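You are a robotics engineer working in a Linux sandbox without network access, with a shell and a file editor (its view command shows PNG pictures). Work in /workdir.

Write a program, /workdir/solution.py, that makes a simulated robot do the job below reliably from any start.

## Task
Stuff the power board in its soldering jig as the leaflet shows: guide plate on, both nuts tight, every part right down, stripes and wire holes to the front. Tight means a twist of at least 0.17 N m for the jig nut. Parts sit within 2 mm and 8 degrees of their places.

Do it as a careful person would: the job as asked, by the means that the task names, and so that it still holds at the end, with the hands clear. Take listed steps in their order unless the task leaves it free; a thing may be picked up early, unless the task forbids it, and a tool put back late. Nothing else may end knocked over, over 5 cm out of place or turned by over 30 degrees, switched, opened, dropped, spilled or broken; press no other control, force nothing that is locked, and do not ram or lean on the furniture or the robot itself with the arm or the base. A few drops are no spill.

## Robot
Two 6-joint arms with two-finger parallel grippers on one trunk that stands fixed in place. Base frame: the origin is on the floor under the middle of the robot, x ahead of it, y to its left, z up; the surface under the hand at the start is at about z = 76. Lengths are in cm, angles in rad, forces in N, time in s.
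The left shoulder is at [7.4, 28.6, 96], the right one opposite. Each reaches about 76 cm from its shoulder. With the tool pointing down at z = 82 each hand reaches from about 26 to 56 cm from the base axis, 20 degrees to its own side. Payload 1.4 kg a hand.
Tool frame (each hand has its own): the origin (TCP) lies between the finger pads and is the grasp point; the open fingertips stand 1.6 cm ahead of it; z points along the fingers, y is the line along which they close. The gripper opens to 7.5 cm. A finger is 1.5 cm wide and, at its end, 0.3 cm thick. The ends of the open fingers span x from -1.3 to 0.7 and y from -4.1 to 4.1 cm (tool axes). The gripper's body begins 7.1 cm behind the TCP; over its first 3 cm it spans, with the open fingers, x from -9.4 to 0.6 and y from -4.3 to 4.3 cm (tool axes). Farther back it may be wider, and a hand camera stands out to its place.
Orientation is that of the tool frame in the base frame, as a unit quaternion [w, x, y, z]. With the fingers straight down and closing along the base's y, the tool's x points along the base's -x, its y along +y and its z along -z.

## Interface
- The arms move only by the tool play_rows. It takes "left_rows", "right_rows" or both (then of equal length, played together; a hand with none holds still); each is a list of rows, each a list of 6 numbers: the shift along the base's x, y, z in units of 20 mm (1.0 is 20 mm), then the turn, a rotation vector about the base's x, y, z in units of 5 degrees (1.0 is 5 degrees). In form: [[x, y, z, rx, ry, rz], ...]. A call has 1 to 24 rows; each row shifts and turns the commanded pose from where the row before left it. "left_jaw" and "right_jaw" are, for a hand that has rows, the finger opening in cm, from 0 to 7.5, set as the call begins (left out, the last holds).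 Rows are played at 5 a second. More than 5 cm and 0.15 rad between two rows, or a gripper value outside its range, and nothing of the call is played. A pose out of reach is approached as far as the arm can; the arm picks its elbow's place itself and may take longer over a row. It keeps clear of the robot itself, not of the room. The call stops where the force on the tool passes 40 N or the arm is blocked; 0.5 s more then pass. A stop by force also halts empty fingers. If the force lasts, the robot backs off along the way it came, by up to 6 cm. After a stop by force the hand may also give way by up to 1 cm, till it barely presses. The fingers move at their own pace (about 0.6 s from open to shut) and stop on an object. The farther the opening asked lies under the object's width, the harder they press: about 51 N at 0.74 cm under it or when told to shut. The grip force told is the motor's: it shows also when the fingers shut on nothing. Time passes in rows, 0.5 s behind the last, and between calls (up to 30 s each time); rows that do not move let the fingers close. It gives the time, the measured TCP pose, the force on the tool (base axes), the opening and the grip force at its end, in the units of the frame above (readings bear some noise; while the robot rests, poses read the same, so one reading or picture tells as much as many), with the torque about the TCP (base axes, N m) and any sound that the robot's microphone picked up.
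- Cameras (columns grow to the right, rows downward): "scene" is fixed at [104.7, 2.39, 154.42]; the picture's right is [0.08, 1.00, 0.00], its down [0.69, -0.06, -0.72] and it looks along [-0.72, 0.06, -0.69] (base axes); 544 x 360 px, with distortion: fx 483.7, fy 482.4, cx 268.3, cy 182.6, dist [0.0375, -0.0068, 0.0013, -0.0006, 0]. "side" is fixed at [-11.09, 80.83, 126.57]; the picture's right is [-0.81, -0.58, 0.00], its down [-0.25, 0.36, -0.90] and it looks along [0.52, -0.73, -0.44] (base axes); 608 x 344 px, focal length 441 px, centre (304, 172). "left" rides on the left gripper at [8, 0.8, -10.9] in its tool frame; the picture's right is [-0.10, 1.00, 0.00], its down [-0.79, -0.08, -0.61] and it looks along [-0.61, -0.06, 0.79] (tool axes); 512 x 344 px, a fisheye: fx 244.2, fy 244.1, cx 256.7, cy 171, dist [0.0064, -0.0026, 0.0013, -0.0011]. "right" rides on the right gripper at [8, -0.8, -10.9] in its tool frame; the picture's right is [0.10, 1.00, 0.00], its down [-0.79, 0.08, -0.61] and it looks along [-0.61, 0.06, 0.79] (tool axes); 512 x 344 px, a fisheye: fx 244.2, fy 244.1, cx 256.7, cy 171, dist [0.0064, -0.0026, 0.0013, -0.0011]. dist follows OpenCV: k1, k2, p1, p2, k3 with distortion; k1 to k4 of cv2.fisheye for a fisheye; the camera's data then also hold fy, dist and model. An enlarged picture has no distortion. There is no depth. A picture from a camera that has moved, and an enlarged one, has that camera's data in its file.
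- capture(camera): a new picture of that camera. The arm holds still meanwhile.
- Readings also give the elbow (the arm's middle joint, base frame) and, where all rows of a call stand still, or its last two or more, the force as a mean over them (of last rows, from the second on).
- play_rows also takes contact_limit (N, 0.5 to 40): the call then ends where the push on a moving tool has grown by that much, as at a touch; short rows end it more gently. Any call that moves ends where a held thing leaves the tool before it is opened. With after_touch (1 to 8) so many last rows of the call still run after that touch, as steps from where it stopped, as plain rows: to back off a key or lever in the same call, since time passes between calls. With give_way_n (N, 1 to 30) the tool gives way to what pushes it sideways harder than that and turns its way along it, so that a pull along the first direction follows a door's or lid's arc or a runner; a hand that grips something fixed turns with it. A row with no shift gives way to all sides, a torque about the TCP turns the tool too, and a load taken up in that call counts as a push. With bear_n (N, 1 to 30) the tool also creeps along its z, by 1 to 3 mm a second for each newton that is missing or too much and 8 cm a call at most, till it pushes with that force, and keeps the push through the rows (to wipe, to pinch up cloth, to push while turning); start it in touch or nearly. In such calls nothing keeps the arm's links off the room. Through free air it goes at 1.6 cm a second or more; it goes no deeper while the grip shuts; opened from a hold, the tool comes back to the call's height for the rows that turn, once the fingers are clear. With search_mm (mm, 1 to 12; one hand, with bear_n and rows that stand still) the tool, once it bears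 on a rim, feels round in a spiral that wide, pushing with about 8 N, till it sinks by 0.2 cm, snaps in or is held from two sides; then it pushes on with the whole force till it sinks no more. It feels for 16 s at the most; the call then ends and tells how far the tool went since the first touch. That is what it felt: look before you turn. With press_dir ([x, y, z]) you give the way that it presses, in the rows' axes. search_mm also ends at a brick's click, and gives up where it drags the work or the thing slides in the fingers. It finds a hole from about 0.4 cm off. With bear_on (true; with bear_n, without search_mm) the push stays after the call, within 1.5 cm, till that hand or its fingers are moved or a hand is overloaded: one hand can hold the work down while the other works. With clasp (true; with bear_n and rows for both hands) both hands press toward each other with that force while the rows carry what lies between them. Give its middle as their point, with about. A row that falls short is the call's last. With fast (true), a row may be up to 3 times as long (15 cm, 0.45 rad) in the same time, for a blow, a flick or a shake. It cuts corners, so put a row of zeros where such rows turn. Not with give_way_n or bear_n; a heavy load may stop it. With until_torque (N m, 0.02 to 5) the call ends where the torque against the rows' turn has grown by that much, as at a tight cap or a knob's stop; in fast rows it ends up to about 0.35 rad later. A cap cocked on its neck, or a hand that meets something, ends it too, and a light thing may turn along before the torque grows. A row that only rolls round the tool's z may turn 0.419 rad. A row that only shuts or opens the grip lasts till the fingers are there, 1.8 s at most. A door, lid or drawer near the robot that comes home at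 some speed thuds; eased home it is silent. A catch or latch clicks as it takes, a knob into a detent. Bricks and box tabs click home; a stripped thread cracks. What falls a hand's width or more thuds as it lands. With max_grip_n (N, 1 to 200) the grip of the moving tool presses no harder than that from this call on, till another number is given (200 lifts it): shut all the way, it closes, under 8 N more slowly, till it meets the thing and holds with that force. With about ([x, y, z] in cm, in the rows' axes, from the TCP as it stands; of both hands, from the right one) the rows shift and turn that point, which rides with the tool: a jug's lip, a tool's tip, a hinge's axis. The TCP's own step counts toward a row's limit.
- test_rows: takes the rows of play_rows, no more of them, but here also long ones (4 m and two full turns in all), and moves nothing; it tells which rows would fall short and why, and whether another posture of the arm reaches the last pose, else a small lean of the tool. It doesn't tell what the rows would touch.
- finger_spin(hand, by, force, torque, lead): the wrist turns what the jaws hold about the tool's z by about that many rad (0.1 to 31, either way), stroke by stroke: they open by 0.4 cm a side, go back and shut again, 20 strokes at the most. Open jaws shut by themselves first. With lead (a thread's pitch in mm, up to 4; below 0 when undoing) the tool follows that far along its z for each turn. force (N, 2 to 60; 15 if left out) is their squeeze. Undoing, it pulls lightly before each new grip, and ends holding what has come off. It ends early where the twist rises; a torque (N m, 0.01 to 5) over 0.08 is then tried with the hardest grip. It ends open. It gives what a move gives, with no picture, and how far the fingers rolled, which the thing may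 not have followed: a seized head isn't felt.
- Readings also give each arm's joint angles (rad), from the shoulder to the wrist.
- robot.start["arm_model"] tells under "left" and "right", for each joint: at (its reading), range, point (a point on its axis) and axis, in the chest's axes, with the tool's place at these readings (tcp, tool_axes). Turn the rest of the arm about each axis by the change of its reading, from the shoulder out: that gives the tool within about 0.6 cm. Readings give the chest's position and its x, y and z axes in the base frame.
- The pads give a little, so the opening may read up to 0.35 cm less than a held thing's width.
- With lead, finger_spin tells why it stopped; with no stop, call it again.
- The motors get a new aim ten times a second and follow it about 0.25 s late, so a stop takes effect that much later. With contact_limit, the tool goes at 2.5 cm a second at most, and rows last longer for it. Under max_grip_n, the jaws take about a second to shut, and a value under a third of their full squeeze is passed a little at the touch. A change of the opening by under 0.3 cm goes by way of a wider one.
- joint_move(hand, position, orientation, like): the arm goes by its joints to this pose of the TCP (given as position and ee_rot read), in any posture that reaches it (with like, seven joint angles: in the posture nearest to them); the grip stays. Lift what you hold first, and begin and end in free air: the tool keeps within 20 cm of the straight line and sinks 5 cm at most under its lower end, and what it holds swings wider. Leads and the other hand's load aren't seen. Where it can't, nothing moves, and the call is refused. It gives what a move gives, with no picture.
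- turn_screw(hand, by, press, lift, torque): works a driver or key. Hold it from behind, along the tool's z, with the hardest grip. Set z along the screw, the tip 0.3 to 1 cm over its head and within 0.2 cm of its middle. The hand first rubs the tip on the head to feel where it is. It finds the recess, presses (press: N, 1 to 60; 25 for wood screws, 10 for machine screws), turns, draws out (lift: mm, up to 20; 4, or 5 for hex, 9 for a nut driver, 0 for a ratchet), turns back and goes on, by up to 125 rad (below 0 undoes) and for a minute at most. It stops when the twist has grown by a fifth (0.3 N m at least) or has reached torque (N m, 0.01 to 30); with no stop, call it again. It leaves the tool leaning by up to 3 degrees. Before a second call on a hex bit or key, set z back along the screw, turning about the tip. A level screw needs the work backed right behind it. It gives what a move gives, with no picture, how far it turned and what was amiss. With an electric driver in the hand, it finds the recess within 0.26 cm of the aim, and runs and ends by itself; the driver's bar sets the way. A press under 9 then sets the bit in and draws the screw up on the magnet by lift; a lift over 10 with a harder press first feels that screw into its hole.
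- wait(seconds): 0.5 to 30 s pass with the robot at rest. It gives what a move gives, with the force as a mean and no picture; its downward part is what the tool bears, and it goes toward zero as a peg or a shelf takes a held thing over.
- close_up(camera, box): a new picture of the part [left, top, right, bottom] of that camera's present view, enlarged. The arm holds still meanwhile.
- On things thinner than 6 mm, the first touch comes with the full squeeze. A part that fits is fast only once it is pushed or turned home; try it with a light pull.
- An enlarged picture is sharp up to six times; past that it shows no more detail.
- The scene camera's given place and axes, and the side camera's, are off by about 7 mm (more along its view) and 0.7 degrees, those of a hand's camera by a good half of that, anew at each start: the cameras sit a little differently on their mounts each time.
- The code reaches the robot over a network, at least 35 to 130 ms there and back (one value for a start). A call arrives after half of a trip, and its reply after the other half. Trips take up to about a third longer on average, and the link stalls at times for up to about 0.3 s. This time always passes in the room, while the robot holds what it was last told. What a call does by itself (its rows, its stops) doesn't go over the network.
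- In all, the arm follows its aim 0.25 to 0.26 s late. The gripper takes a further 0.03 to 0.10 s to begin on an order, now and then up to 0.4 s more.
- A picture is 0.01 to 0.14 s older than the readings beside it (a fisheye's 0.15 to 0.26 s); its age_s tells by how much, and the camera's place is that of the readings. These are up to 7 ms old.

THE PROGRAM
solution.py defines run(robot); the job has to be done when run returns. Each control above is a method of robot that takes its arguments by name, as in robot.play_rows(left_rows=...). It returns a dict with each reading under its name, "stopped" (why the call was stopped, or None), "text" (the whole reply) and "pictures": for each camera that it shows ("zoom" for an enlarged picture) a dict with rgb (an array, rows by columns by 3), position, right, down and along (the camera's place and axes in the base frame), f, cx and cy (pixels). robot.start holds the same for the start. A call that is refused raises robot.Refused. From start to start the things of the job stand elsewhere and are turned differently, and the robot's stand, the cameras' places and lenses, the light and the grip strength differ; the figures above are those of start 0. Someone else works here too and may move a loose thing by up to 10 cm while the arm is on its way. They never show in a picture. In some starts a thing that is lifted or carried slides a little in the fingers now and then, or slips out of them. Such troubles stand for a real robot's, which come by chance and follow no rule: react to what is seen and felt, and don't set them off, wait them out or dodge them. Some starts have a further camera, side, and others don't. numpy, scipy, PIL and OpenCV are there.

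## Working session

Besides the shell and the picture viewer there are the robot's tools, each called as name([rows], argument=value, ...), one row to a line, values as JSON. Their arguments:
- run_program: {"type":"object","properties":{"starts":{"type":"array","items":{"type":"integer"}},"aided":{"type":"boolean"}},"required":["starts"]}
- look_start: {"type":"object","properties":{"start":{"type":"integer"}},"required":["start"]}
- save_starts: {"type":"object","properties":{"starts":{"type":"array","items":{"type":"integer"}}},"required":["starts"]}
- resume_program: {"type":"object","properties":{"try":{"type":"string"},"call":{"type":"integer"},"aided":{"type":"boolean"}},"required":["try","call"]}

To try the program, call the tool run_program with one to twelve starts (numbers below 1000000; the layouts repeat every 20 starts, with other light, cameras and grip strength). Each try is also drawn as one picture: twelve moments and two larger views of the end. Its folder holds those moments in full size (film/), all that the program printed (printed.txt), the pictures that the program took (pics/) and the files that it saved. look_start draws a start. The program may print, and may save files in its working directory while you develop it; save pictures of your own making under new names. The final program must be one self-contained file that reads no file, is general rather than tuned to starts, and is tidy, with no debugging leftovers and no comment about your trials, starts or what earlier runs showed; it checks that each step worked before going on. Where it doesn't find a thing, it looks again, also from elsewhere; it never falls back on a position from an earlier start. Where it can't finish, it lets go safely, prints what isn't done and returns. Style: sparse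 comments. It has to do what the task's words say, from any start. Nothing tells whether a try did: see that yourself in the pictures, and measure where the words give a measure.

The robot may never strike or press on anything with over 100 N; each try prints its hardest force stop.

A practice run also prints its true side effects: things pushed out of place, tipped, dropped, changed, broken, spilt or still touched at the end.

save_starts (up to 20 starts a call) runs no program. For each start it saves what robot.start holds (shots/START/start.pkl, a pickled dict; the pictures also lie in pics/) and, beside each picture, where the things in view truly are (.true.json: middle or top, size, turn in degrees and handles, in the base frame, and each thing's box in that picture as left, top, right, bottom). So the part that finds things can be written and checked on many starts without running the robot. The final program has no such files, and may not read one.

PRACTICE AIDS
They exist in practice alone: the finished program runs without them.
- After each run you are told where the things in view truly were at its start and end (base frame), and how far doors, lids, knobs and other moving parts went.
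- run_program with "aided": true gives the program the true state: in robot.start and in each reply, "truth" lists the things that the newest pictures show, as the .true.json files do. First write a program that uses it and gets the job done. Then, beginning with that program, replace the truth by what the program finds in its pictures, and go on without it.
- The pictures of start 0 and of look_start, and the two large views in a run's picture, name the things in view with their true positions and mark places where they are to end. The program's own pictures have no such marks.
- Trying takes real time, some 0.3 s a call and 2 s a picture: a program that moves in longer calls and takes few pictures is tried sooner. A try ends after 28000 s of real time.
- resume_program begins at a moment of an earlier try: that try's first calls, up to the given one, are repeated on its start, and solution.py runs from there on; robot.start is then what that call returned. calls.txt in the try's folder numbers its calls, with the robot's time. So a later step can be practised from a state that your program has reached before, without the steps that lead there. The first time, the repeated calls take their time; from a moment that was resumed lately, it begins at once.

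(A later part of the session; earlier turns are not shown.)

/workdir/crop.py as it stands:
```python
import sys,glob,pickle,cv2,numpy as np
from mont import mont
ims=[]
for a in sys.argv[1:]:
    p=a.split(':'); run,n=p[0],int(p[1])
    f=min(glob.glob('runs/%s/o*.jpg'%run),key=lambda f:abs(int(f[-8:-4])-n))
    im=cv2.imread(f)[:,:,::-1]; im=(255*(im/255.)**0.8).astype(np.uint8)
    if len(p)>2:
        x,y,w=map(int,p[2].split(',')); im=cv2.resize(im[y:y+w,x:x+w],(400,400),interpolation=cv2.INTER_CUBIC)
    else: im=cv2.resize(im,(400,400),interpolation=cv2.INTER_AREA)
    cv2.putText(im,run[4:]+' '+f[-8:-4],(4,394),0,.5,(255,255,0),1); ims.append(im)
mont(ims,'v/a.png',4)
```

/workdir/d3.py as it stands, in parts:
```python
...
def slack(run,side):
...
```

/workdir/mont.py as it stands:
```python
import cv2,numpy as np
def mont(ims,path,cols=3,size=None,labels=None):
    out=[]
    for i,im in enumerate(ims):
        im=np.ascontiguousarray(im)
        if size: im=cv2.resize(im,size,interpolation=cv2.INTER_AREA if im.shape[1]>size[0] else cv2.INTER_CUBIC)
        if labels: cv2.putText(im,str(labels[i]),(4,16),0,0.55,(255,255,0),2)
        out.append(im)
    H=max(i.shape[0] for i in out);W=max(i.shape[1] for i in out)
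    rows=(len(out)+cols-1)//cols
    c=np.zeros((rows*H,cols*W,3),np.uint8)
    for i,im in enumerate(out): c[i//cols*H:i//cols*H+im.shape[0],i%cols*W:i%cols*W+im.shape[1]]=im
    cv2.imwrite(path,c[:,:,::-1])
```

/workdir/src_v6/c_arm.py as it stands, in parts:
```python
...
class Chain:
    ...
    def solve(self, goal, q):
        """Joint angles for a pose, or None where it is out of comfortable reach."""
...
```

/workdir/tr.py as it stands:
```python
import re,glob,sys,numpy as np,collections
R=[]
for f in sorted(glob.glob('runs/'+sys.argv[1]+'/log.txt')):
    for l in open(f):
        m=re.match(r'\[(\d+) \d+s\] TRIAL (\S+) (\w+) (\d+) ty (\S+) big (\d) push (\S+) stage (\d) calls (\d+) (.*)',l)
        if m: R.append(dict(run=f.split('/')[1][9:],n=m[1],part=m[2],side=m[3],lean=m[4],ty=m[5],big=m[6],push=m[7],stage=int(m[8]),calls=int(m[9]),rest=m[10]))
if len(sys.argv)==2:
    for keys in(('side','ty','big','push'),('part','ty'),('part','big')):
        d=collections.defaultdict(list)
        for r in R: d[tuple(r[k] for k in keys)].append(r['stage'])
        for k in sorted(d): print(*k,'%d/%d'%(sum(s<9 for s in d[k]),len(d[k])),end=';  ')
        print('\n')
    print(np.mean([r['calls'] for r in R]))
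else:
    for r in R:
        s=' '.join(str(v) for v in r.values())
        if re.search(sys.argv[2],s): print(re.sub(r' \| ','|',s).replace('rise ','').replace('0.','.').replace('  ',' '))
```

View /workdir/v/a.png

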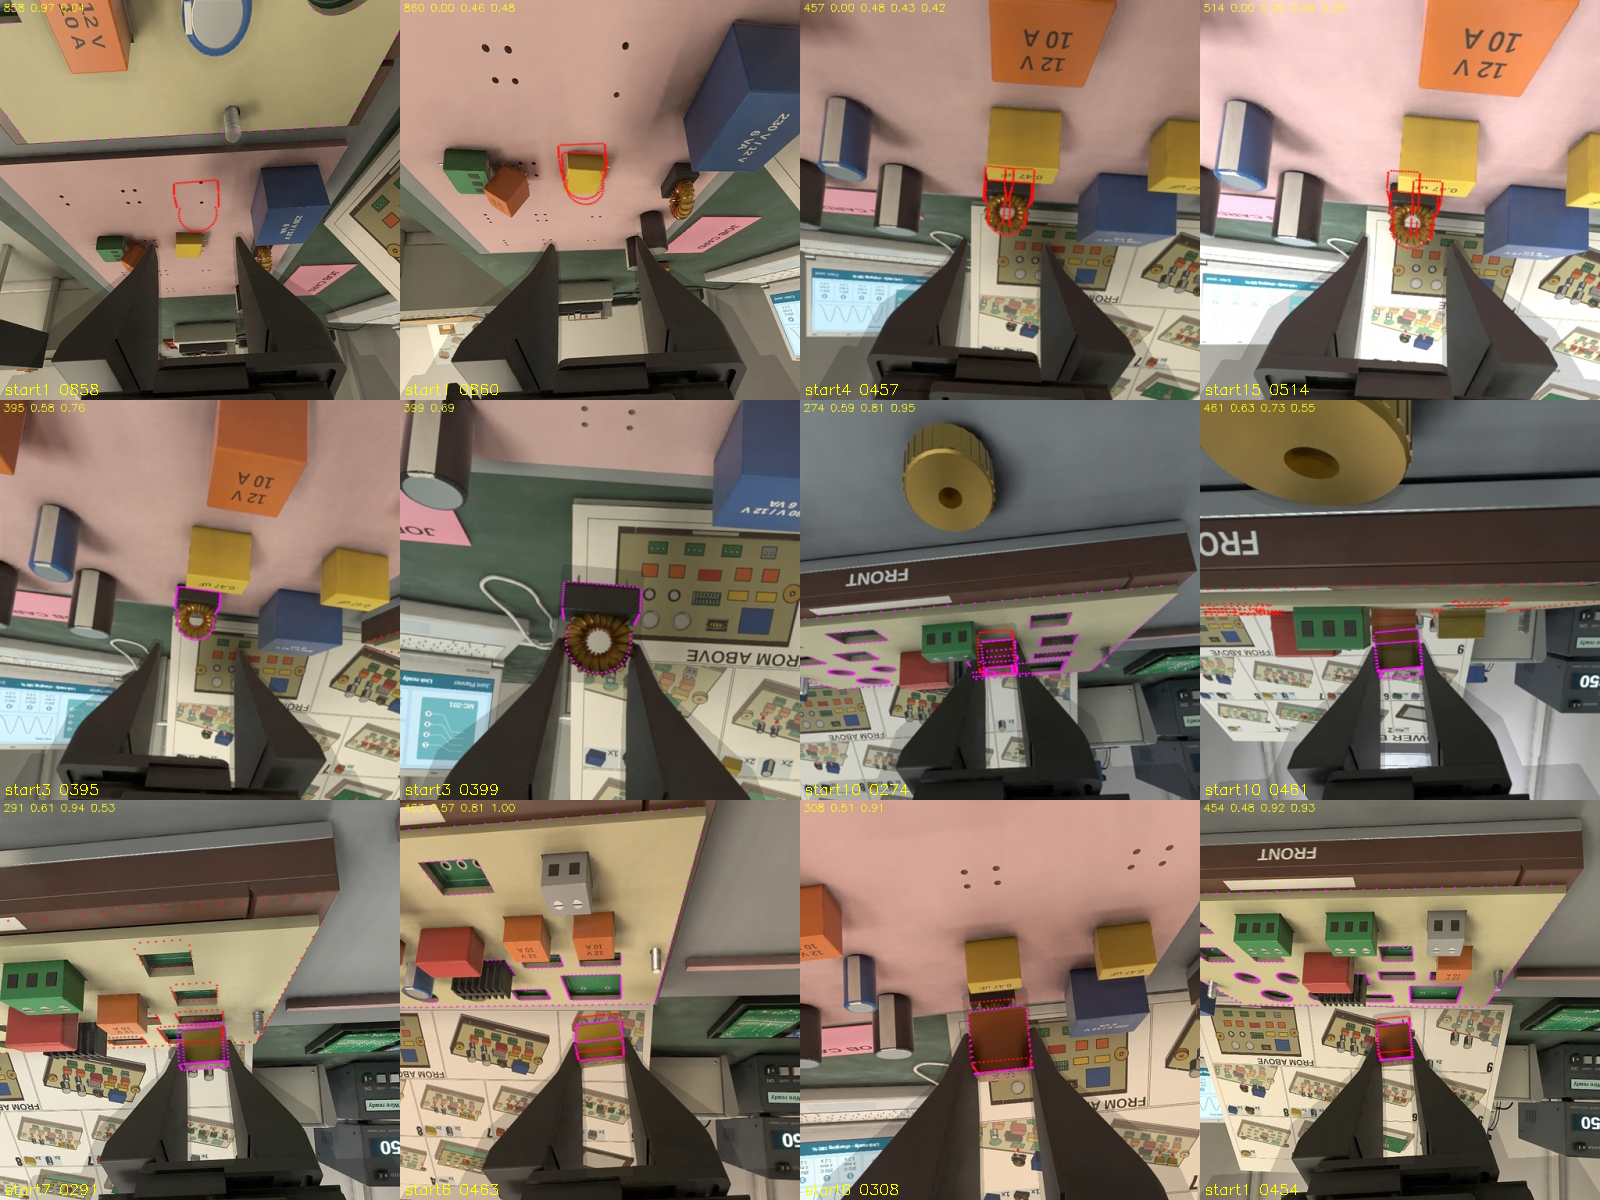

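```bash
cd /workdir && grep -E "load large|TRIAL large|sight_small \('large" runs/025_start5/log.txt | cut -c1-260; echo; python tr.py '025_*' 'right' | cut -c1-250 | head -60
```

```text
[353 570s] sight_small ('large capacitor', array([31.76,  6.15,  1.4 ,  0.  ,  0.  ,  0.26]))
[355 572s] sight_small ('large capacitor', array([31.72,  6.27,  1.5 ,  0.  ,  0.  ,  0.14]))
[360 578s] load large capacitor [ 0.    0.05  0.14  1.32 -0.06 -0.31] 0.77 55
[362 581s] load large capacitor [-0.   -0.01 -0.01  0.83  0.07  0.39] 0.82 54
[365 585s] load large capacitor [ 0.    0.   -0.    0.11  0.06 -0.09] 0.79 52
[369 594s] TRIAL large_c right 33 ty -1 big 1 push 3 stage 0 calls 9 rise 0.30 yaw 0.3 | ho -0.03  0.08  1.21 | di  0.17  0.29  0.15 | pu  0.03  0.15  0.05 | ri -0.07  0.11 -0.05 | se -0.10  0.08 -0.22
[371 596s] load large capacitor [ 0.   -0.02  0.01 -0.07  0.01 -0.15] 0.80 53
[377 602s] load large capacitor [ 0.01 -0.04  0.02  0.48  0.01 -0.64] 0.81 52
[379 603s] load large capacitor [-0.03  0.05 -0.03 -0.17  0.08  1.42] 0.83 54
[381 605s] load large capacitor [ 0.02  0.01 -0.   -0.09 -0.06 -0.88] 0.83 55
[385 614s] TRIAL large_c right 33 ty 1 big 1 push 3 stage 0 calls 14 rise 0.30 yaw 0.1 | ho  0.02 -0.19  1.73 | di  0.14  0.12  0.30 | pu -0.13 -0.23  0.30 | ri -0.36 -0.42 -0.05 | se -0.21 -0.40 -0.08
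[387 615s] load large capacitor [-0.01 -0.01  0.01 -0.18  0.02  0.31] 0.80 53
[392 620s] load large capacitor [-0.01  0.01 -0.01  0.12 -0.01  0.21] 0.80 53
[395 623s] load large capacitor [-0.    0.01 -0.01 -0.03  0.02  0.17] 0.80 53
[401 638s] TRIAL large_c right 33 ty -1 big 0 push 3 stage 9 calls 14 rise 0.18 yaw 0.2 | ho  0.18  0.03  1.62 | di  0.53  0.44  1.12 | pu -0.65 -0.40  0.61 | ri -0.63 -0.38  0.63 | se -0.39 -0.14  0.65 | wi -0.26 -0.08  0.54 | xs  0.03 -0.17  0.77
[403 639s] load large capacitor [ 0.01 -0.02  0.02 -0.15 -0.01 -0.22] 0.79 52
[409 645s] load large capacitor [ 0.    0.02 -0.01 -0.15  0.01 -0.21] 0.82 54
[411 646s] load large capacitor [-0.   -0.    0.   -0.    0.01  0.06] 0.83 55
[417 662s] TRIAL large_c right 33 ty 1 big 0 push 3 stage 9 calls 14 rise 0.18 yaw -0.0 | ho  0.05 -0.09  1.60 | di  0.04  0.12  0.53 | pu -0.44 -1.02  0.76 | ri -0.88 -0.67  0.84 | se -0.78 -0.61  0.74 | wi -0.54 -0.62  0.69 | xs  0.06 -0.23  0.64
[419 663s] load large capacitor [-0.   -0.    0.   -0.04 -0.02 -0.02] 0.80 53
[424 668s] load large capacitor [-0.01  0.   -0.01  0.09  0.05  0.52] 0.80 53
[427 671s] load large capacitor [ 0.    0.01 -0.    0.09 -0.02 -0.31] 0.80 53
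[431 679s] TRIAL large_c right 33 ty -1 big 1 push 2 stage 0 calls 12 rise 0.30 yaw 0.4 | ho  0.16  0.12  1.60 | di  0.30  0.23  0.51 | pu  0.01  0.10  0.40 | ri -0.05 -0.04 -0.12 | se  0.05  0.07 -0.22
[433 681s] load large capacitor [ 0.01 -0.02  0.01 -0.04 -0.03 -0.26] 0.80 53
[439 687s] load large capacitor [-0.01 -0.01  0.    0.04  0.02  0.35] 0.83 55
[443 690s] load large capacitor [-0.    0.01 -0.    0.05  0.05  0.11] 0.80 53
[449 706s] TRIAL large_c right 33 ty 1 big 1 push 2 stage 9 calls 16 rise 0.30 yaw 0.2 | ho -0.07  0.09  1.42 | di  0.43 -0.25  0.92 | pu -0.37 -0.97  0.87 | ri -0.71 -0.95  0.72 | se -0.54 -0.83  0.60 | wi -0.48 -0.62  0.35 | xs  0.60 -0.28  1.33
[451 707s] load large capacitor [ 0.    0.02 -0.   -0.07 -0.   -0.32] 0.80 53
[454 710s] load large capacitor [-0.   -0.01  0.   -0.12  0.01  0.22] 0.79 52
[458 714s] load large capacitor [ 0.01 -0.01  0.01  0.13 -0.03 -0.6 ] 0.80 53
[462 722s] TRIAL large_c right 33 ty -1 big 1 push 4.5 stage 0 calls 11 rise 0.30 yaw 0.4 | ho  0.00  0.05  1.67 | di  0.30  0.39  0.46 | pu -0.17  0.13  0.24 | ri -0.01  0.00 -0.06 | se  0.03  0.05 -0.18
[464 724s] load large capacitor [-0.01 -0.   -0.    0.05  0.01  0.73] 0.80 53
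[469 729s] load large capacitor [-0.   -0.02  0.01  0.17  0.03  0.09] 0.80 53
[474 734s] load large capacitor [ 0.01  0.01 -0.01 -0.24 -0.05 -0.64] 0.82 54
[478 738s] load large capacitor [-0.01 -0.    0.    0.08  0.05  0.76] 0.85 55
[484 754s] TRIAL large_c right 33 ty 1 big 1 push 4.5 stage 9 calls 20 rise 0.30 yaw 0.3 | ho  0.05 -0.12  1.43 | di  0.09  0.09  0.23 | pu -0.94 -1.10  0.64 | ri -0.83 -0.82  0.57 | se -0.62 -0.65  0.37 | wi -0.56 -0.59  0.22 | xs  0.41 -0.35  0.63
[486 756s] load large capacitor [ 0.    0.02 -0.01  0.01 -0.   -0.15] 0.80 53
[489 758s] load large capacitor [ 0.    0.01 -0.   -0.03 -0.06 -0.12] 0.80 53
[495 774s] TRIAL large_c right 33 ty -1 big 1 push 3 stage 9 calls 9 rise 0.30 yaw 0.4 | ho  0.19  0.08  1.43 | di  0.59  0.54  1.14 | pu -0.78 -0.27  0.52 | ri -0.77 -0.19  0.60 | se -0.50  0.02  0.56 | wi -0.40 -0.13  0.58 | xs  0.47  0.47  1.35
[497 775s] load large capacitor [ 0.01 -0.01  0.01 -0.21 -0.08 -0.42] 0.80 53
[500 778s] load large capacitor [-0.01 -0.01  0.    0.02  0.07  0.65] 0.80 53
[506 793s] TRIAL large_c right 33 ty 1 big 1 push 3 stage 9 calls 9 rise 0.30 yaw 0.5 | ho  0.01  0.07  1.47 | di  0.47 -0.45  1.36 | pu -1.41 -1.65  0.79 | ri -1.28 -1.50  1.07 | se -0.91 -1.22  0.89 | wi -0.95 -1.22  0.89 | xs  0.38 -0.34  0.95
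[508 794s] load large capacitor [ 0.    0.02 -0.01 -0.01  0.02 -0.12] 0.80 53
[512 798s] load large capacitor [-0.    0.02 -0.01 -0.2  -0.    0.02] 0.80 53
[518 814s] TRIAL large_c right 33 ty -1 big 0 push 3 stage 9 calls 10 rise 0.18 yaw 0.3 | ho  0.13  0.04  1.50 | di  0.32  0.28  0.83 | pu -0.77 -0.40  0.51 | ri -0.70 -0.40  0.52 | se -0.57 -0.26  0.46 | wi -0.17 -0.06  0.41 | xs  0.34  0.07  0.65
[520 815s] load large capacitor [ 0.   -0.02  0.01  0.08  0.01 -0.19] 0.80 53
[526 821s] load large capacitor [-0.01 -0.   -0.    0.12  0.05  0.37] 0.79 52
[528 822s] load large capacitor [ 0.01  0.   -0.   -0.05 -0.01 -0.48] 0.82 54
[534 838s] TRIAL large_c right 33 ty 1 big 0 push 3 stage 9 calls 14 rise 0.18 yaw -0.2 | ho  0.11 -0.13  1.62 | di  0.22 -0.03  0.59 | pu -0.59 -1.10  0.79 | ri -0.54 -1.01  0.75 | se -0.44 -0.92  0.58 | wi -0.27 -0.74  0.51 | xs  0.20 -0.37  0.58
[535 838s] load large capacitor [-0.01  0.07 -0.02  0.38  0.07  0.1 ] 0.74 49

0 283 small_c right 24 1 1 4.5 9 11 .20 yaw .3|ho .10 -.23 1.68|di .48 -.34 1.41|pu -2.13 -1.89 1.19|ri -1.53 -1.20 1.07|se -1.19 -.98 .94|wi -1.23 -.87 .80|xs .61 .06 1.44
0 296 small_c right 24 -1 1 3 9 11 .20 yaw .8|ho .10 .04 1.76|di .59 .58 1.32|pu -.34 -.19 .84|ri -.41 -.24 .73|se -.38 -.27 .63|wi -.32 -.21 .64|xs .89 -.17 1.20
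0 324 small_c right 24 1 1 3 9 26 .20 yaw .5|ho .16 -.15 1.79|di .25 -.10 .48|pu -.52 -.65 .72|ri -.50 -.55 .66|se -.47 -.52 .45|wi -.33 -.43 .42|xs .48 -.03 .58
0 335 small_c right 24 -1 0 3 9 9 .12 yaw -.1|ho .08 .01 1.49|di .44 .41 .87|pu -.48 -.19 .62|ri -.55 -.20 .58|se -.52 -.21 .48|wi -.43 -.16 .37|xs .39 .44 1.33
0 346 small_c right 24 1 0 3 0 9 .12 yaw -.1|ho -.06 .00 1.32|di .13 .11 .33|pu -.23 -.44 .48|ri -.29 -.35 -.11|se -.25 -.23 -.30
0 358 small_c right 24 -1 1 2 0 10 .20 yaw .3|ho .11 .12 1.68|di .17 .22 .41|pu -.01 .12 .33|ri -.25 -.02 -.03|se -.23 .00 -.17
0 368 small_c right 24 1 1 2 0 8 .20 yaw .1|ho .16 .02 1.39|di .16 .10 .49|pu -.01 -.33 .44|ri -.26 -.42 .02|se -.16 -.30 -.23
0 378 small_c right 24 -1 1 4.5 9 8 .20 yaw .7|ho -.14 -.11 1.28|di .42 .51 .79|pu -.59 -.43 .38|ri -.46 -.25 .60|se -.48 -.27 .50|wi -.36 -.26 .46|xs 1.39 .36 1.57
0 388 small_c right 24 1 1 4.5 0 8 .20 yaw -.4|ho -.05 -.17 1.49|di .08 -.07 .46|pu -.19 -.31 .33|ri -.25 -.43 .03|se -.22 -.31 -.30
0 520 large_c right 33 1 1 4.5 9 10 .30 yaw -1.7|ho -.03 .02 1.35|di .36 -.05 1.04|pu -3.52 -2.13 1.00|ri -1.61 -1.82 1.25|se -1.12 -1.58 1.02
0 529 large_c right 33 -1 1 3 0 7 .30 yaw .2|ho -.02 .21 1.48|di .27 .49 .86|pu -.69 -.42 .48|ri -.09 -.03 -.03|se -.06 -.00 -.20
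0 551 large_c right 33 1 1 3 0 20 .30 yaw -.2|ho -.14 .18 1.28|di .17 .01 .18|pu -.13 -.18 .08|ri -.30 -.34 .04|se -.32 -.25 -.35
0 572 large_c right 33 -1 0 3 1 19 .18 yaw .2|ho -.01 .18 1.61|di .50 .69 1.16|pu -.55 -.14 .71|ri -.64 -.39 .59|se -.54 -.29 .47|wi .05 .22 -.08
0 586 large_c right 33 1 0 3 9 12 .18 yaw .4|ho -.05 -.00 1.51|di .14 .14 .47|pu -.73 -.81 .73|ri -.74 -.72 .72|se -.62 -.69 .53|wi -.58 -.51 .35|xs .55 .10 .80
0 596 large_c right 33 -1 1 2 0 8 .30 yaw .3|ho .14 -.06 1.28|di .53 .39 .47|pu -.01 -.02 .18|ri -.11 -.02 -.11|se -.09 -.00 -.16
0 609 large_c right 33 -1 1 2 0 11 .30 yaw .6|ho .17 .02 1.51|di .56 .44 .53|pu -.06 .02 .47|ri -.11 .02 -.10|se -.11 .01 -.20
0 618 large_c right 33 -1 1 4.5 0 7 .30 yaw .3|ho .03 .07 1.22|di .28 .36 .30|pu -.07 .18 .14|ri -.09 .01 -.12|se .01 .11 -.22
13 202 small_c right 24 -1 1 3 9 11 .20 yaw .1|ho .09 .13 1.47|di .39 .46 .81|pu -.51 -.14 .46|ri -.53 -.20 .58|se -.52 -.22 .48|wi -.44 -.27 .49|xs .48 .46 1.12
13 214 small_c right 24 1 1 3 9 10 .20 yaw .4|ho .02 -.14 1.37|di .48 -.28 1.08|pu -.36 -.81 .75|ri -.47 -.69 .71|se -.35 -.66 .50|wi -.19 -.45 .45|xs .67 -.29 .79
13 225 small_c right 24 -1 0 3 9 9 .12 yaw .3|ho .08 .06 1.32|di .12 .12 .57|pu -.50 -.31 .40|ri -.44 -.35 .55|se -.36 -.26 .49|wi -.34 -.28 .42|xs .42 .25 .69
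13 242 small_c right 24 1 0 3 0 15 .12 yaw -.3|ho -.10 .04 1.29|di .39 -.30 .57|pu -.23 -.33 .52|ri -.34 -.42 .30|se -.28 -.32 -.14
13 254 small_c right 24 -1 1 2 0 10 .20 yaw .5|ho .29 .21 1.76|di .46 .53 .92|pu -.08 .09 .67|ri -.15 -.08 .03|se -.14 -.07 -.17
13 267 small_c right 24 1 1 2 9 11 .20 yaw .3|ho .08 -.00 1.29|di .33 -.21 .55|pu -.75 -.38 .47|ri -.79 -.44 .58|se -.67 -.39 .45|wi -.46 -.23 .32|xs .62 -.42 1.25
13 275 small_c right 24 -1 1 4.5 0 6 .20 yaw .5|ho .16 .09 1.34|di .38 .33 .63|pu -.19 -.11 .46|ri -.17 -.03 -.10|se -.11 .03 -.14
13 289 small_c right 24 1 1 4.5 9 12 .20 yaw .1|ho .05 -.10 1.69|di .39 .05 .80|pu -.82 -.60 .65|ri -.72 -.47 .74|se -.59 -.42 .61|wi -.41 -.33 .55|xs .53 -.07 .64
13 303 small_c right 24 -1 1 3 9 12 .20 yaw .3|ho .05 .04 1.49|di .39 .42 .80|pu -.23 -.16 .60|ri -.36 -.29 .61|se -.39 -.31 .41|wi -.34 -.30 .42|xs .45 .13 .89
13 326 small_c right 24 1 1 3 9 21 .20 yaw .2|ho -.00 .05 1.47|di .23 .06 .89|pu -.69 -.53 .71|ri -.68 -.43 .77|se -.55 -.41 .73|wi -.47 -.31 .55|xs .52 -.17 .80
13 338 small_c right 24 -1 0 3 9 10 .12 yaw .3|ho .05 .08 1.53|di .24 .29 .88|pu -.57 -.27 .66|ri -.48 -.27 .60|se -.48 -.27 .45|wi -.29 -.19 .57|xs .44 .19 .72
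13 348 small_c right 24 1 0 3 0 8 .12 yaw -.3|ho .16 .04 1.67|di .15 .12 .61|pu -.30 -.25 .51|ri -.40 -.40 .10|se -.27 -.30 -.05
13 480 large_c right 33 -1 1 3 0 8 .30 yaw .4|ho -.00 .04 1.54|di .32 .40 .57|pu .01 .09 .34|ri -.11 .00 -.10|se -.10 -.04 -.24
13 499 large_c right 33 1 1 3 9 17 .30 yaw .9|ho .23 -.18 1.85|di .68 -.58 1.37|pu -2.11 -1.14 1.12|ri -1.49 -1.65 1.29|se -1.05 -1.32 .99|wi -.89 -1.45 .95|xs 1.20 -.47 1.18
13 512 large_c right 33 -1 0 3 9 11 .18 yaw -.2|ho .05 .15 1.53|di .44 .55 1.38|pu -1.56 -.48 .85|ri -1.19 -.20 .98|se -1.10 -.17 .98|wi -.65 -.07 .68|xs -.06 -.05 1.05
13 539 large_c right 33 1 0 3 2 25 .18 yaw -.1|ho .14 -.07 1.47|di .33 -.05 .58|pu -.29 -.98 .70|ri -.59 -.84 .75|se -.55 -.72 .55|wi -.31 -.49 .37|xs .09 -.13 .15
13 551 large_c right 33 -1 1 2 0 10 .30 yaw .6|ho .02 .09 1.75|di .52 .57 1.34|pu -.58 -.49 .68|ri -.11 -.09 -.14|se .02 .05 -.18
13 559 large_c right 33 -1 1 2 0 6 .30 yaw -.0|ho .05 -.00 1.32|di .39 .35 .89|pu -.47 -.27 .50|ri -.03 -.08 -.10|se -.03 -.08 -.23
13 569 large_c right 33 -1 1 4.5 9 8 .30 yaw .0|ho .04 .08 1.39|di .31 .36 .97|pu -.67 -.51 .53|ri -.62 -.40 .72|se -.46 -.23 .56|wi -.21 -.16 .56|xs .35 .02 1.09
13 582 large_c right 33 -1 1 4.5 9 11 .30 yaw -.0|ho .23 .10 1.48|di .56 .45 1.05|pu -.69 -.53 .49|ri -.60 -.47 .68|se -.49 -.35 .53|wi -.30 -.31 .48|xs .35 .16 .78
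13 591 large_c right 33 -1 1 3 0 7 .30 yaw .7|ho .14 .15 1.42|di .46 .49 .96|pu -.67 -.47 .46|ri -.11 .04 -.10|se -.12 .04 -.20
15 543 ring_ch right 48 -1 1 3 0 11 .29 yaw -.3|ho .17 -.04 1.42|di .38 .20 .31|pu .02 .17 .25|ri -.04 .08 -.11|se .01 .04 -.22
15 558 ring_ch right 48 -1 0 3 9 13 .17 yaw -.2|ho .23 .11 1.68|di .65 .47 1.35|pu -1.47 -.21 .87|ri -1.05 -.03 .96|se -.71 .16 1.00|wi -.21 .15 .50|xs .12 .12 .74
15 566 ring_ch right 48 -1 0 3 9 6 .17 yaw -.6|ho .11 .11 1.45|di .82 .74 1.83|pu -1.45 -.26 .95|ri -.93 -.07 1.04|se -.54 .18 1.08
15 576 ring_ch right 48 -1 1 2 9 8 .29 yaw -.4|ho .12 .15 1.45|di .73 .64 1.43|pu -.49 -.16 .64|ri -.52 -.16 .60|se -.47 -.13 .59|wi -.38 -.21 .55|xs -.13 -.03 .80
15 586 ring_ch right 48 -1 1 2 9 8 .29 yaw -.3|ho .08 .20 1.68|di .25 .36 .73|pu -.47 -.06 .51|ri -.41 -.19 .57|se -.33 -.13 .61|wi -.10 -.12 .40|xs -.06 .07 .50
15 596 ring_ch right 48 -1 1 4.5 9 8 .29 yaw -.2|ho .03 -.05 1.34|di .39 .33 .86|pu -.71 -.09 .41|ri -.52 -.14 .59|se -.12 .17 .56|wi -.40 -.17 .47|xs -.01 .16 .62
15 608 ring_ch right 48 -1 1 4.5 9 10 .29 yaw -.2|ho .17 .14 1.57|di .55 .46 .87|pu -.63 -.07 .46|ri -.51 -.15 .58|se -.52 -.19 .40|wi -.43 -.23 .35|xs .19 -.05 .93
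15 622 ring_ch right 48 -1 1 3 9 12 .29 yaw -.1|ho .07 -.06 1.46|di .62 .43 1.16|pu -.61 -.19 .53|ri -.49 -.23 .55|se -.47 -.23 .55|wi -.36 -.23 .43|xs -.02 -.07 .51
15 634 ring_ch right 48 -1 1 3 9 10 .29 yaw -.3|ho .15 .19 1.67|di .58 .54 1.45|pu -1.45 -.15 .88|ri -.54 -.25 .58|se -.54 -.25 .58|wi -.54 -.30 .34|xs -.25 -.15 .73
15 646 ring_ch right 48 -1 0 3 9 10 .17 yaw -.1|ho -.05 .09 1.49|di .32 .37 .97|pu -.64 -.26 .50|ri -.61 -.31 .56|se -.20 .03 .52|wi -.37 -.23 .44|xs -.02 .07 .76
15 658 ring_ch right 48 -1 0 3 9 10 .17 yaw -.1|ho .11 .01 1.62|di .98 .77 1.93|pu -1.46 -.35 .94|ri -.99 -.09 .98|se -.46 .16 .54|wi -.33 .07 .50|xs .25 .23 1.09
15 669 ring_ch right 48 -1 1 2 0 9 .29 yaw -.7|ho .22 .11 1.48|di .58 .47 1.01|pu -.54 -.12 .51|ri -.15 .11 -.21|se -.13 .10 -.23
3 410 ring_ch right 45 -1 1 2 9 11 .29 yaw .1|ho .06 -.01 1.19|di .58 .42 .79|pu -.43 -.23 .37|ri -.41 .08 .63|se -.27 .22 .54|wi -.29 -.01 .36|xs .19 .29 .79
3 420 ring_ch right 45 -1 1 2 0 8 .29 yaw -.5|ho -.05 -.15 1.19|di .29 .24 .47|pu -.03 .07 .31|ri -.02 -.04 .01|se -.03 -.05 -.24
3 430 ring_ch right 45 -1 1 4.5 0 8 .29 yaw -.1|ho -.08 .09 1.41|di .33 .38 .88|pu -.17 .05 .59|ri -.06 -.03 -.02|se -.06 -.03 -.12
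3 450 ring_ch right 45 -1 1 4.5 9 18 .29 yaw .9|ho .20 .22 1.79|di .79 .68 1.66|pu -2.18 -.20 .93|ri -.48 -.26 .66|se -.38 -.22 .64|wi -.24 -.11 .43|xs 1.86 -.04 .90
3 461 ring_ch right 45 -1 1 3 0 9 .29 yaw -.2|ho -.07 .11 1.29|di .62 .63 1.06|pu -.54 -.21 .35|ri -.11 -.01 -.10|se -.02 -.00 -.15
3 473 ring_ch right 45 -1 1 3 0 10 .29 yaw .0|ho -.14 -.06 1.33|di .10 .14 .42|pu -.05 .06 .35|ri -.11 -.12 -.14|se -.11 -.12 -.19
3 484 ring_ch right 45 -1 0 3 2 9 .17 yaw -.0|ho .16 .10 1.54|di .37 .29 .75|pu -.61 -.25 .46|ri -.49 -.35 .58|se -.08 .11 .57|wi -.24 -.13 .47|xs .13 .02 .14
3 496 ring_ch right 45 -1 0 3 9 10 .17 yaw .2|ho .05 -.04 1.32|di .45 .31 1.03|pu -1.55 -.09 .76|ri -.82 -.10 .89|se -.36 .04 .54|wi -.43 -.23 .20|xs .24 -.03 .81
3 508 ring_ch right 45 -1 1 2 9 10 .29 yaw .0|ho -.00 .10 1.70|di .13 .20 .75|pu -.52 -.14 .53|ri -.52 -.34 .59|se -.52 -.34 .46|wi -.32 -.30 .50|xs .17 -.09 .63
3 518 ring_ch right 45 -1 1 2 9 8 .29 yaw .2|ho -.09 -.00 1.50|di .49 .45 1.40|pu -.54 -.26 .75|ri -.52 -.32 .64|se -.24 -.01 .38|wi -.32 -.17 .34|xs -.04 -.15 .51
```

```bash
cd /workdir && cat d3.py | cut -c1-240; cat dev.py; ls runs/025_start0/moves.pkl
```

```text
import pickle,glob,re,sys
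exec(''.join(open('/workdir/src/'+f).read() for f in ('a_geom.py','a_look.py','b_view.py','c_arm.py','d_job.py')))
import plot
class R: pass
def slack(run,side):
    R.start=pickle.load(open('shots/%s/start.pkl'%run.split('start')[1],'rb')); a=Arm(R,side); ch=a.chain
    M=pickle.load(open('runs/%s/moves.pkl'%run,'rb'))
    stops={int(m[1]) for m in re.finditer(r'\[(\d+) \d+s\] CALL play_rows.*(stopped|left the)',open('runs/%s/log.txt'%run).read())}
    X=[]; C=ch.forward(a.q)[0]
    for n,s,q,c,cmds,q2,b,free,tool,rd,fn in M:
        if s!=side: continue
        if n in stops: break
        A,B=ch.forward(c)[0],ch.forward(cmds[-1])[0]
        C=pose(C[:3,3]+B[:3,3]-A[:3,3],B[:3,:3]@A[:3,:3].T@C[:3,:3]); qc=ch.solve(C,cmds[-1])
        if not free or qc is None: continue
        T,J=ch.forward(q2)
        P=lambda k,p: apply(ch.forward(np.r_[q2[:k],ch.at[k:]])[0]@inv(ch.tool),ch.points[p])
        r=lambda p: norm(p[:2]-ch.points[0][:2])
        last=np.array([next((np.sign(d) for d in np.diff(cmds[::-1,j]) if abs(d)>1e-4),0) for j in range(6)])
        d=(q2-q)*((np.sign(q2-q)==np.sign(cmds[-1]-q2)))
        X.append(np.r_[r(T[:3,3]),d,qc-q2,q2,n,r(P(2,2)),r(P(3,3)),cmds[-1]-q2])
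    return np.array(X)
if __name__=='__main__':
    P=[[],[],[]]
    for run,side in (('025_start5','right'),('024_start5','right'),('024_start5','left'),('024_start7','right')):
        X=slack(run,side)
        for row,j in enumerate((1,2,3)):
            d=X[:,1+j]
            P[row].append(plot.panel([(X[sel,21],X[sel,7+j]*1e3,cc) for sel,cc in(((d>0.003)&(d<0.03),'r'),(d>0.03,'orange'),((d<-0.003)&(d>-0.03),'b'),(d<-0.03,'c'))],'%s %s joint %d'%(run,side,j),xr=(15,55),yr=(-60,60)))
    plot.save(P)
import glob,pickle,sys,time
from mont import mont
for f in sorted(glob.glob('/workdir/src/*.py')):
    exec(compile(open(f).read(),f,'exec'))
np.set_printoptions(linewidth=200,suppress=True,precision=3)
from scipy.optimize import least_squares
def camT(p): return pose(p['position'],Rotation.from_matrix(np.c_[p['right'],p['down'],p['along']]).as_matrix())
def qR(q): return Rotation.from_quat([q[1],q[2],q[3],q[0]]).as_matrix()
def load(path):
    log=pickle.load(open(path,'rb'))
    return dict((n,dict(r['pictures']['zoom'],hand=h,read=a)) for n,h,a,r in log if 'zoom' in r['pictures'])
def draw(v,T,X,scale=1,col=(255,0,255),im=None,r=1):
    if im is None: im=cv2.resize(v.rgb,None,fx=scale,fy=scale,interpolation=cv2.INTER_CUBIC)
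    for u in (v.project(T,np.asarray(X)[:,:3])+0.5)*scale-0.5:
        if np.abs(u).max()<5000: cv2.circle(im,(int(u[0]*16),int(u[1]*16)),int(16*r),col,-1,cv2.LINE_AA,4)
    return im
def getview(p,TE,w=7.5):
    v=View(p)
    X=[(0.85,sg*(w/2+y),z) for sg in (-1,1) for y,z in ((0.9,-3.5),(0.9,-4),(1.2,-4),(1.0,-4.5),(1.4,-4.5),(0.7,-3))]
    f=np.median(v.sample(v.project(TE,np.array(X,float))),0)
    for sg in (-1,1):
        for h in FINGER_HULLS: v.hide(TE,(np.array(h)+(0,w/2,0))*(1,sg,1))
    v.hide(TE,GRIPPER_BODY)
    v.balance(f); return v
COL={'grey':(150,150,160),'black':(0,0,0),'bench':(30,70,50),'green':(0,200,80),'khaki':(220,210,140),'brown':(120,60,30),'pink':(255,160,190),'red':(255,0,0),'orange':(255,130,0),'yellow':(255,255,0),'blue':(0,60,255)}
def labim(v):
    im=np.array([COL[n] for n,_ in PALETTE],np.uint8)[v.labels]; im[v.hidden>0]=(v.rgb[v.hidden>0]//2+100); return im
def data009():
    L={s:load(f'runs/009_start{s}/log.pkl') for s in range(1,9)}
    P,TE,E=pickle.load(open('fing.pkl','rb'))
    for k in TE: TE[k]=TE[k]@pose((0.1,0,-0.07))
    V={}
    for s in L:
        G={h:getview(L[s][n],TE[s,h]).grey for h,n in (('left','surveyL_0'),('right','surveyR_0'))}
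        for n,p in L[s].items():
            if n[:2] in('fL','fR'): continue
            h=p['hand'];v=getview(p,TE[s,h]); v.balance(G[h]); v.hand=h; v.eye=TE[s,h]; a=p['read']
            v.tool=pose(a[h+'_position'],qR(a[h+'_ee_rot'])); v.q=np.array(a[h+'_joint angles'])[[0,1,3,4,5,6]]
            v.W=TE[s,h]@inv(v.tool); V[s,n[:-2]]=v
    return V
def fixed_outline(x,y,w,h,z,n,m,sign=0):
    c=corners(x,y,w,h,z); return np.vstack([line(c[i-1],c[i],n if i%2 else m,sign) for i in range(4)])
def wm(T,f,eye): return moved(T,f(apply(inv(T),eye)))
def bundle(V,Ts,model,par,names,reaches,fixpose=False):
    keys=list(Ts)
    for reach in reaches:
        rowsJ=[];rowsr=[];N=len(names)+6*len(keys)
        for j,k in enumerate(keys):
            v=V[k];T=Ts[k];eye=inv(T)[:3,3];m=model(par,eye,k);f,n,seen,good=v.find_edges(T,m,reach)
            r0=((v.project(T,m[:,:3])-f)*n).sum(1); J=np.zeros((len(m),N))
            for i,a in enumerate(names):
                m2=model(dict(par,**{a:par[a]+1e-5}),eye,k)
                if len(m2)==len(m): J[:,i]=np.clip((((v.project(T,m2[:,:3])-f)*n).sum(1)-r0)/1e-5,-200,200)
            if not fixpose:
              for i in range(6): J[:,len(names)+6*j+i]=(((v.project(T@nudge(np.eye(6)[i]*1e-6),m[:,:3])-f)*n).sum(1)-r0)/1e-6
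            rowsJ.append(J[good]);rowsr.append(r0[good])
        J=np.vstack(rowsJ);r=np.concatenate(rowsr);x=np.zeros(N)
        for _ in range(6):
            e=r+J@x;w=1/(1+(e/max(.4,reach/4))**2); x=-np.linalg.solve(J.T@(J*w[:,None])+np.eye(N)*10,J.T@(w*r))
        for i,a in enumerate(names): par[a]=float(par[a]+x[i])
        for j,k in enumerate(keys): Ts[k]=Ts[k]@nudge(x[len(names)+6*j:][:6])
        print(reach,np.median(np.abs(e)).round(3),(np.abs(e)<1).mean().round(3))
    print({k:round(v,3) for k,v in par.items()})
def rectify(v,T,z,x0,x1,y0,y1,s,gamma=0.7,grid=True):
    xs,ys=np.meshgrid(np.arange(x0,x1,1/s),np.arange(y1,y0,-1/s))
    u=v.project(T,np.dstack([xs,ys,xs*0+z])).astype(np.float32)
    im=cv2.remap(np.clip((v.rgb/255.)**gamma*265,0,255).astype(np.uint8),u[...,0],u[...,1],cv2.INTER_CUBIC)
    if grid:
        for x in range(int(np.ceil(x0)),int(x1)+1):
            for y in range(int(np.ceil(y0)),int(y1)+1): cv2.circle(im,(int(round((x-x0)*s)),int(round((y1-y)*s))),1,(0,255,255),-1)
            cv2.putText(im,str(x),(int((x-x0)*s)-8,12),0,.35,(255,255,0))
        for y in range(int(np.ceil(y0)),int(y1)+1): cv2.putText(im,str(y),(2,int((y1-y)*s)+4),0,.35,(255,255,0))
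    return im
runs/025_start0/moves.pkl
```

```bash
cd /workdir && cat > d4.py <<'E'
from d3 import *
np.set_printoptions(precision=2,suppress=True,linewidth=200)
for run in ['025_start%d'%s for s in (0,3,5,7,9,13,15)]+['024_start%d'%s for s in (1,5,6,7)]:
  for side in ('left','right'):
    X=slack(run,side)
    if len(X)<60: continue
    out=[]
    for j in range(6):
        d=X[:,1+j]; sel=abs(d)>0.004; r=X[sel,21]-40; w=np.sign(d[sel]); y=X[sel,7+j]*1e3
        A=np.c_[1+0*r,r,X[sel,0]-X[sel,21],w,w*r]; W=np.ones(len(y))
        for _ in range(8):
            x=np.linalg.solve(A.T@(A*W[:,None])+np.diag([0,1,1,0,30]),A.T@(W*y)); e=y-A@x; W=1/(1+(e/4)**2)
        out.append('%5.1f %5.2f (%.1f)'%(x[3],x[4],1.48*np.median(abs(e))))
    print('%-12s %-5s %3d r %2.0f-%2.0f |'%(run,side,len(X),*np.percentile(X[:,21],[10,90])),' | '.join(out))
E
python d4.py
```

```text
025_start0   left  135 r 30-49 |   8.1 -0.08 (3.3) |  27.4  0.37 (5.5) |  20.6  0.13 (6.3) |  16.5 -0.00 (7.1) |  16.3 -0.12 (3.9) |  17.2 -0.05 (2.7)
025_start0   right 102 r 37-51 |   6.3  0.26 (2.2) |  28.4  0.71 (13.6) |  13.2 -0.62 (46.9) |  32.4 -1.21 (54.3) |  15.6  0.17 (8.0) |  16.0  0.12 (3.7)
025_start3   left   78 r 38-45 |   8.8  0.07 (2.6) |  27.3  0.39 (5.3) |  21.8  0.06 (7.3) |  14.2 -0.36 (3.9) |  13.5  0.22 (1.6) |  13.8  0.19 (3.6)
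025_start3   right  79 r 47-50 |   7.7  0.03 (3.9) |  34.3 -0.15 (6.5) | -24.3  0.13 (59.7) |  22.8  0.29 (45.6) |   5.4  0.97 (15.1) |   8.1 -0.31 (8.9)
025_start5   left   79 r 30-49 |   8.5  0.01 (1.8) |  27.0  0.47 (4.5) |  18.8  0.15 (4.8) |  18.9 -0.03 (3.1) |  16.1  0.29 (4.2) |  17.5 -0.14 (2.4)
025_start5   right  64 r 35-51 |  11.2 -1.33 (33.9) |  31.2  0.26 (9.0) |  21.7 -0.15 (12.4) |  18.5  0.03 (7.3) |  18.1 -0.52 (5.4) |  21.0 -1.26 (76.7)
025_start7   left  188 r 21-47 |   9.3 -0.09 (3.6) |  28.9  0.50 (4.7) |  21.8  0.11 (4.8) |  19.9 -0.23 (4.7) |  13.6  0.10 (4.2) |  17.1  0.04 (2.7)
025_start9   left  120 r 31-47 |   7.9 -0.18 (2.4) |  30.0  0.48 (4.5) |  20.5  0.09 (6.7) |  18.0 -0.28 (7.5) |  16.1 -0.06 (3.5) |  16.7  0.08 (3.1)
025_start9   right  95 r 36-51 |   8.8 -0.05 (3.5) |  28.5  0.67 (3.7) |  16.3 -0.12 (9.0) |  17.6 -0.07 (6.8) |  13.6  0.44 (2.4) |  18.5 -0.18 (2.4)
025_start13  left  109 r 31-49 |   8.5 -0.11 (2.7) |  30.1  0.55 (5.3) |  19.6  0.08 (6.0) |  18.0 -0.28 (5.9) |  13.5  0.02 (3.6) |  12.7  0.03 (2.7)
025_start13  right 142 r 40-51 |   6.8  0.09 (2.4) |  29.8  0.14 (4.9) |  18.7  0.23 (9.0) |  19.4  0.01 (8.0) |  16.2  0.32 (3.7) |  16.8  0.00 (2.6)
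025_start15  left   70 r 34-47 |   8.7 -0.06 (1.7) |  29.0  0.49 (2.8) |  17.8  0.25 (4.9) |  14.7 -0.29 (4.2) |  13.1  0.05 (2.1) |  15.8  0.01 (2.9)
025_start15  right  93 r 47-49 |   6.2  0.19 (2.7) |  27.9  1.10 (6.3) |  23.2 -0.67 (11.6) |  18.9  0.18 (8.7) |  13.8  0.70 (5.5) |  17.7  0.14 (3.1)
024_start1   left  254 r 25-50 |   8.1 -0.11 (3.2) |  27.2  0.38 (4.4) |  17.4  0.09 (6.9) |  16.7 -0.20 (5.9) |  18.5  0.09 (4.0) |  13.7 -0.03 (3.0)
024_start1   right 189 r 31-48 |   7.9 -0.16 (2.7) |  27.4  0.60 (5.8) |  19.4 -0.08 (6.4) |  20.7 -0.14 (7.0) |  16.7  0.07 (3.4) |  16.4 -0.22 (3.2)
024_start5   left  178 r 27-50 |   8.3 -0.04 (3.4) |  26.9  0.48 (6.2) |  18.1 -0.21 (6.2) |  19.7 -0.27 (6.5) |  16.5  0.04 (2.8) |  17.7 -0.01 (3.8)
024_start5   right 158 r 34-48 |   8.7 -0.14 (2.7) |  27.4  0.51 (5.5) |  20.0  0.25 (8.3) |  20.3 -0.13 (5.3) |  13.6  0.05 (2.6) |  17.9 -0.22 (3.1)
024_start6   left  179 r 26-50 |   7.7 -0.04 (2.9) |  29.4  0.62 (4.6) |  16.3  0.01 (9.3) |  15.2 -0.13 (7.0) |  18.1  0.08 (3.5) |  14.6 -0.05 (3.2)
024_start6   right 161 r 34-49 |   8.9 -0.15 (3.1) |  26.2  0.71 (3.3) |  20.7  0.01 (7.4) |  18.9 -0.09 (6.2) |  15.7  0.14 (2.7) |  16.1 -0.08 (2.9)
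024_start7   left  189 r 27-50 |   9.0 -0.10 (2.8) |  27.7  0.45 (4.7) |  18.6 -0.24 (7.7) |  18.0 -0.31 (5.9) |  14.1  0.03 (3.1) |  16.2 -0.04 (2.9)
024_start7   right 125 r 30-48 |   6.4  0.01 (3.0) |  27.0  0.73 (3.3) |  20.8  0.16 (6.2) |  17.0 -0.01 (4.6) |  17.6  0.07 (2.5) |  16.3 -0.10 (2.3)
```

```bash
cd /workdir && head -3 runs/020_start1/calls.txt | cut -c1-250; grep -n -i -E "left the|stopped" runs/020_start1/calls.txt runs/020_start7/calls.txt | cut -c1-260 | head; python - <<'E'
import pickle,numpy as np
np.set_printoptions(precision=2,suppress=True,linewidth=200)
import glob
print(glob.glob('runs/020_start1/*.pkl')[:3], glob.glob('runs/020_start1/m*'))
E
sed -n 36,48p runs/020_start7/calls.txt | cut -c1-200; sed -n 74,86p runs/020_start1/calls.txt | cut -c1-200; python crop.py 025_start5:300 025_start5:302 025_start5:308 025_start5:310
```

```text
1 2.3 s play_rows
2 6.2 s play_rows
3 6.3 s close_up
['runs/020_start1/d0305.pkl', 'runs/020_start1/d0122.pkl', 'runs/020_start1/d0020.pkl'] ['runs/020_start1/moves.pkl']
36 55.7 s play_rows
37 55.9 s close_up
38 59.0 s play_rows
39 59.1 s close_up
40 61.9 s play_rows
41 62.0 s close_up
42 67.2 s play_rows
43 67.3 s close_up
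44 69.0 s play_rows
45 69.1 s close_up
46 71.0 s play_rows
47 72.4 s play_rows
48 74.2 s play_rows
74 119.1 s play_rows
75 121.8 s play_rows
76 122.0 s close_up
77 125.9 s play_rows
78 126.1 s close_up
79 127.7 s play_rows
80 127.9 s close_up
81 129.6 s play_rows
82 131.1 s play_rows
83 132.9 s play_rows
84 135.0 s play_rows
85 135.1 s close_up
86 138.7 s play_rows
```

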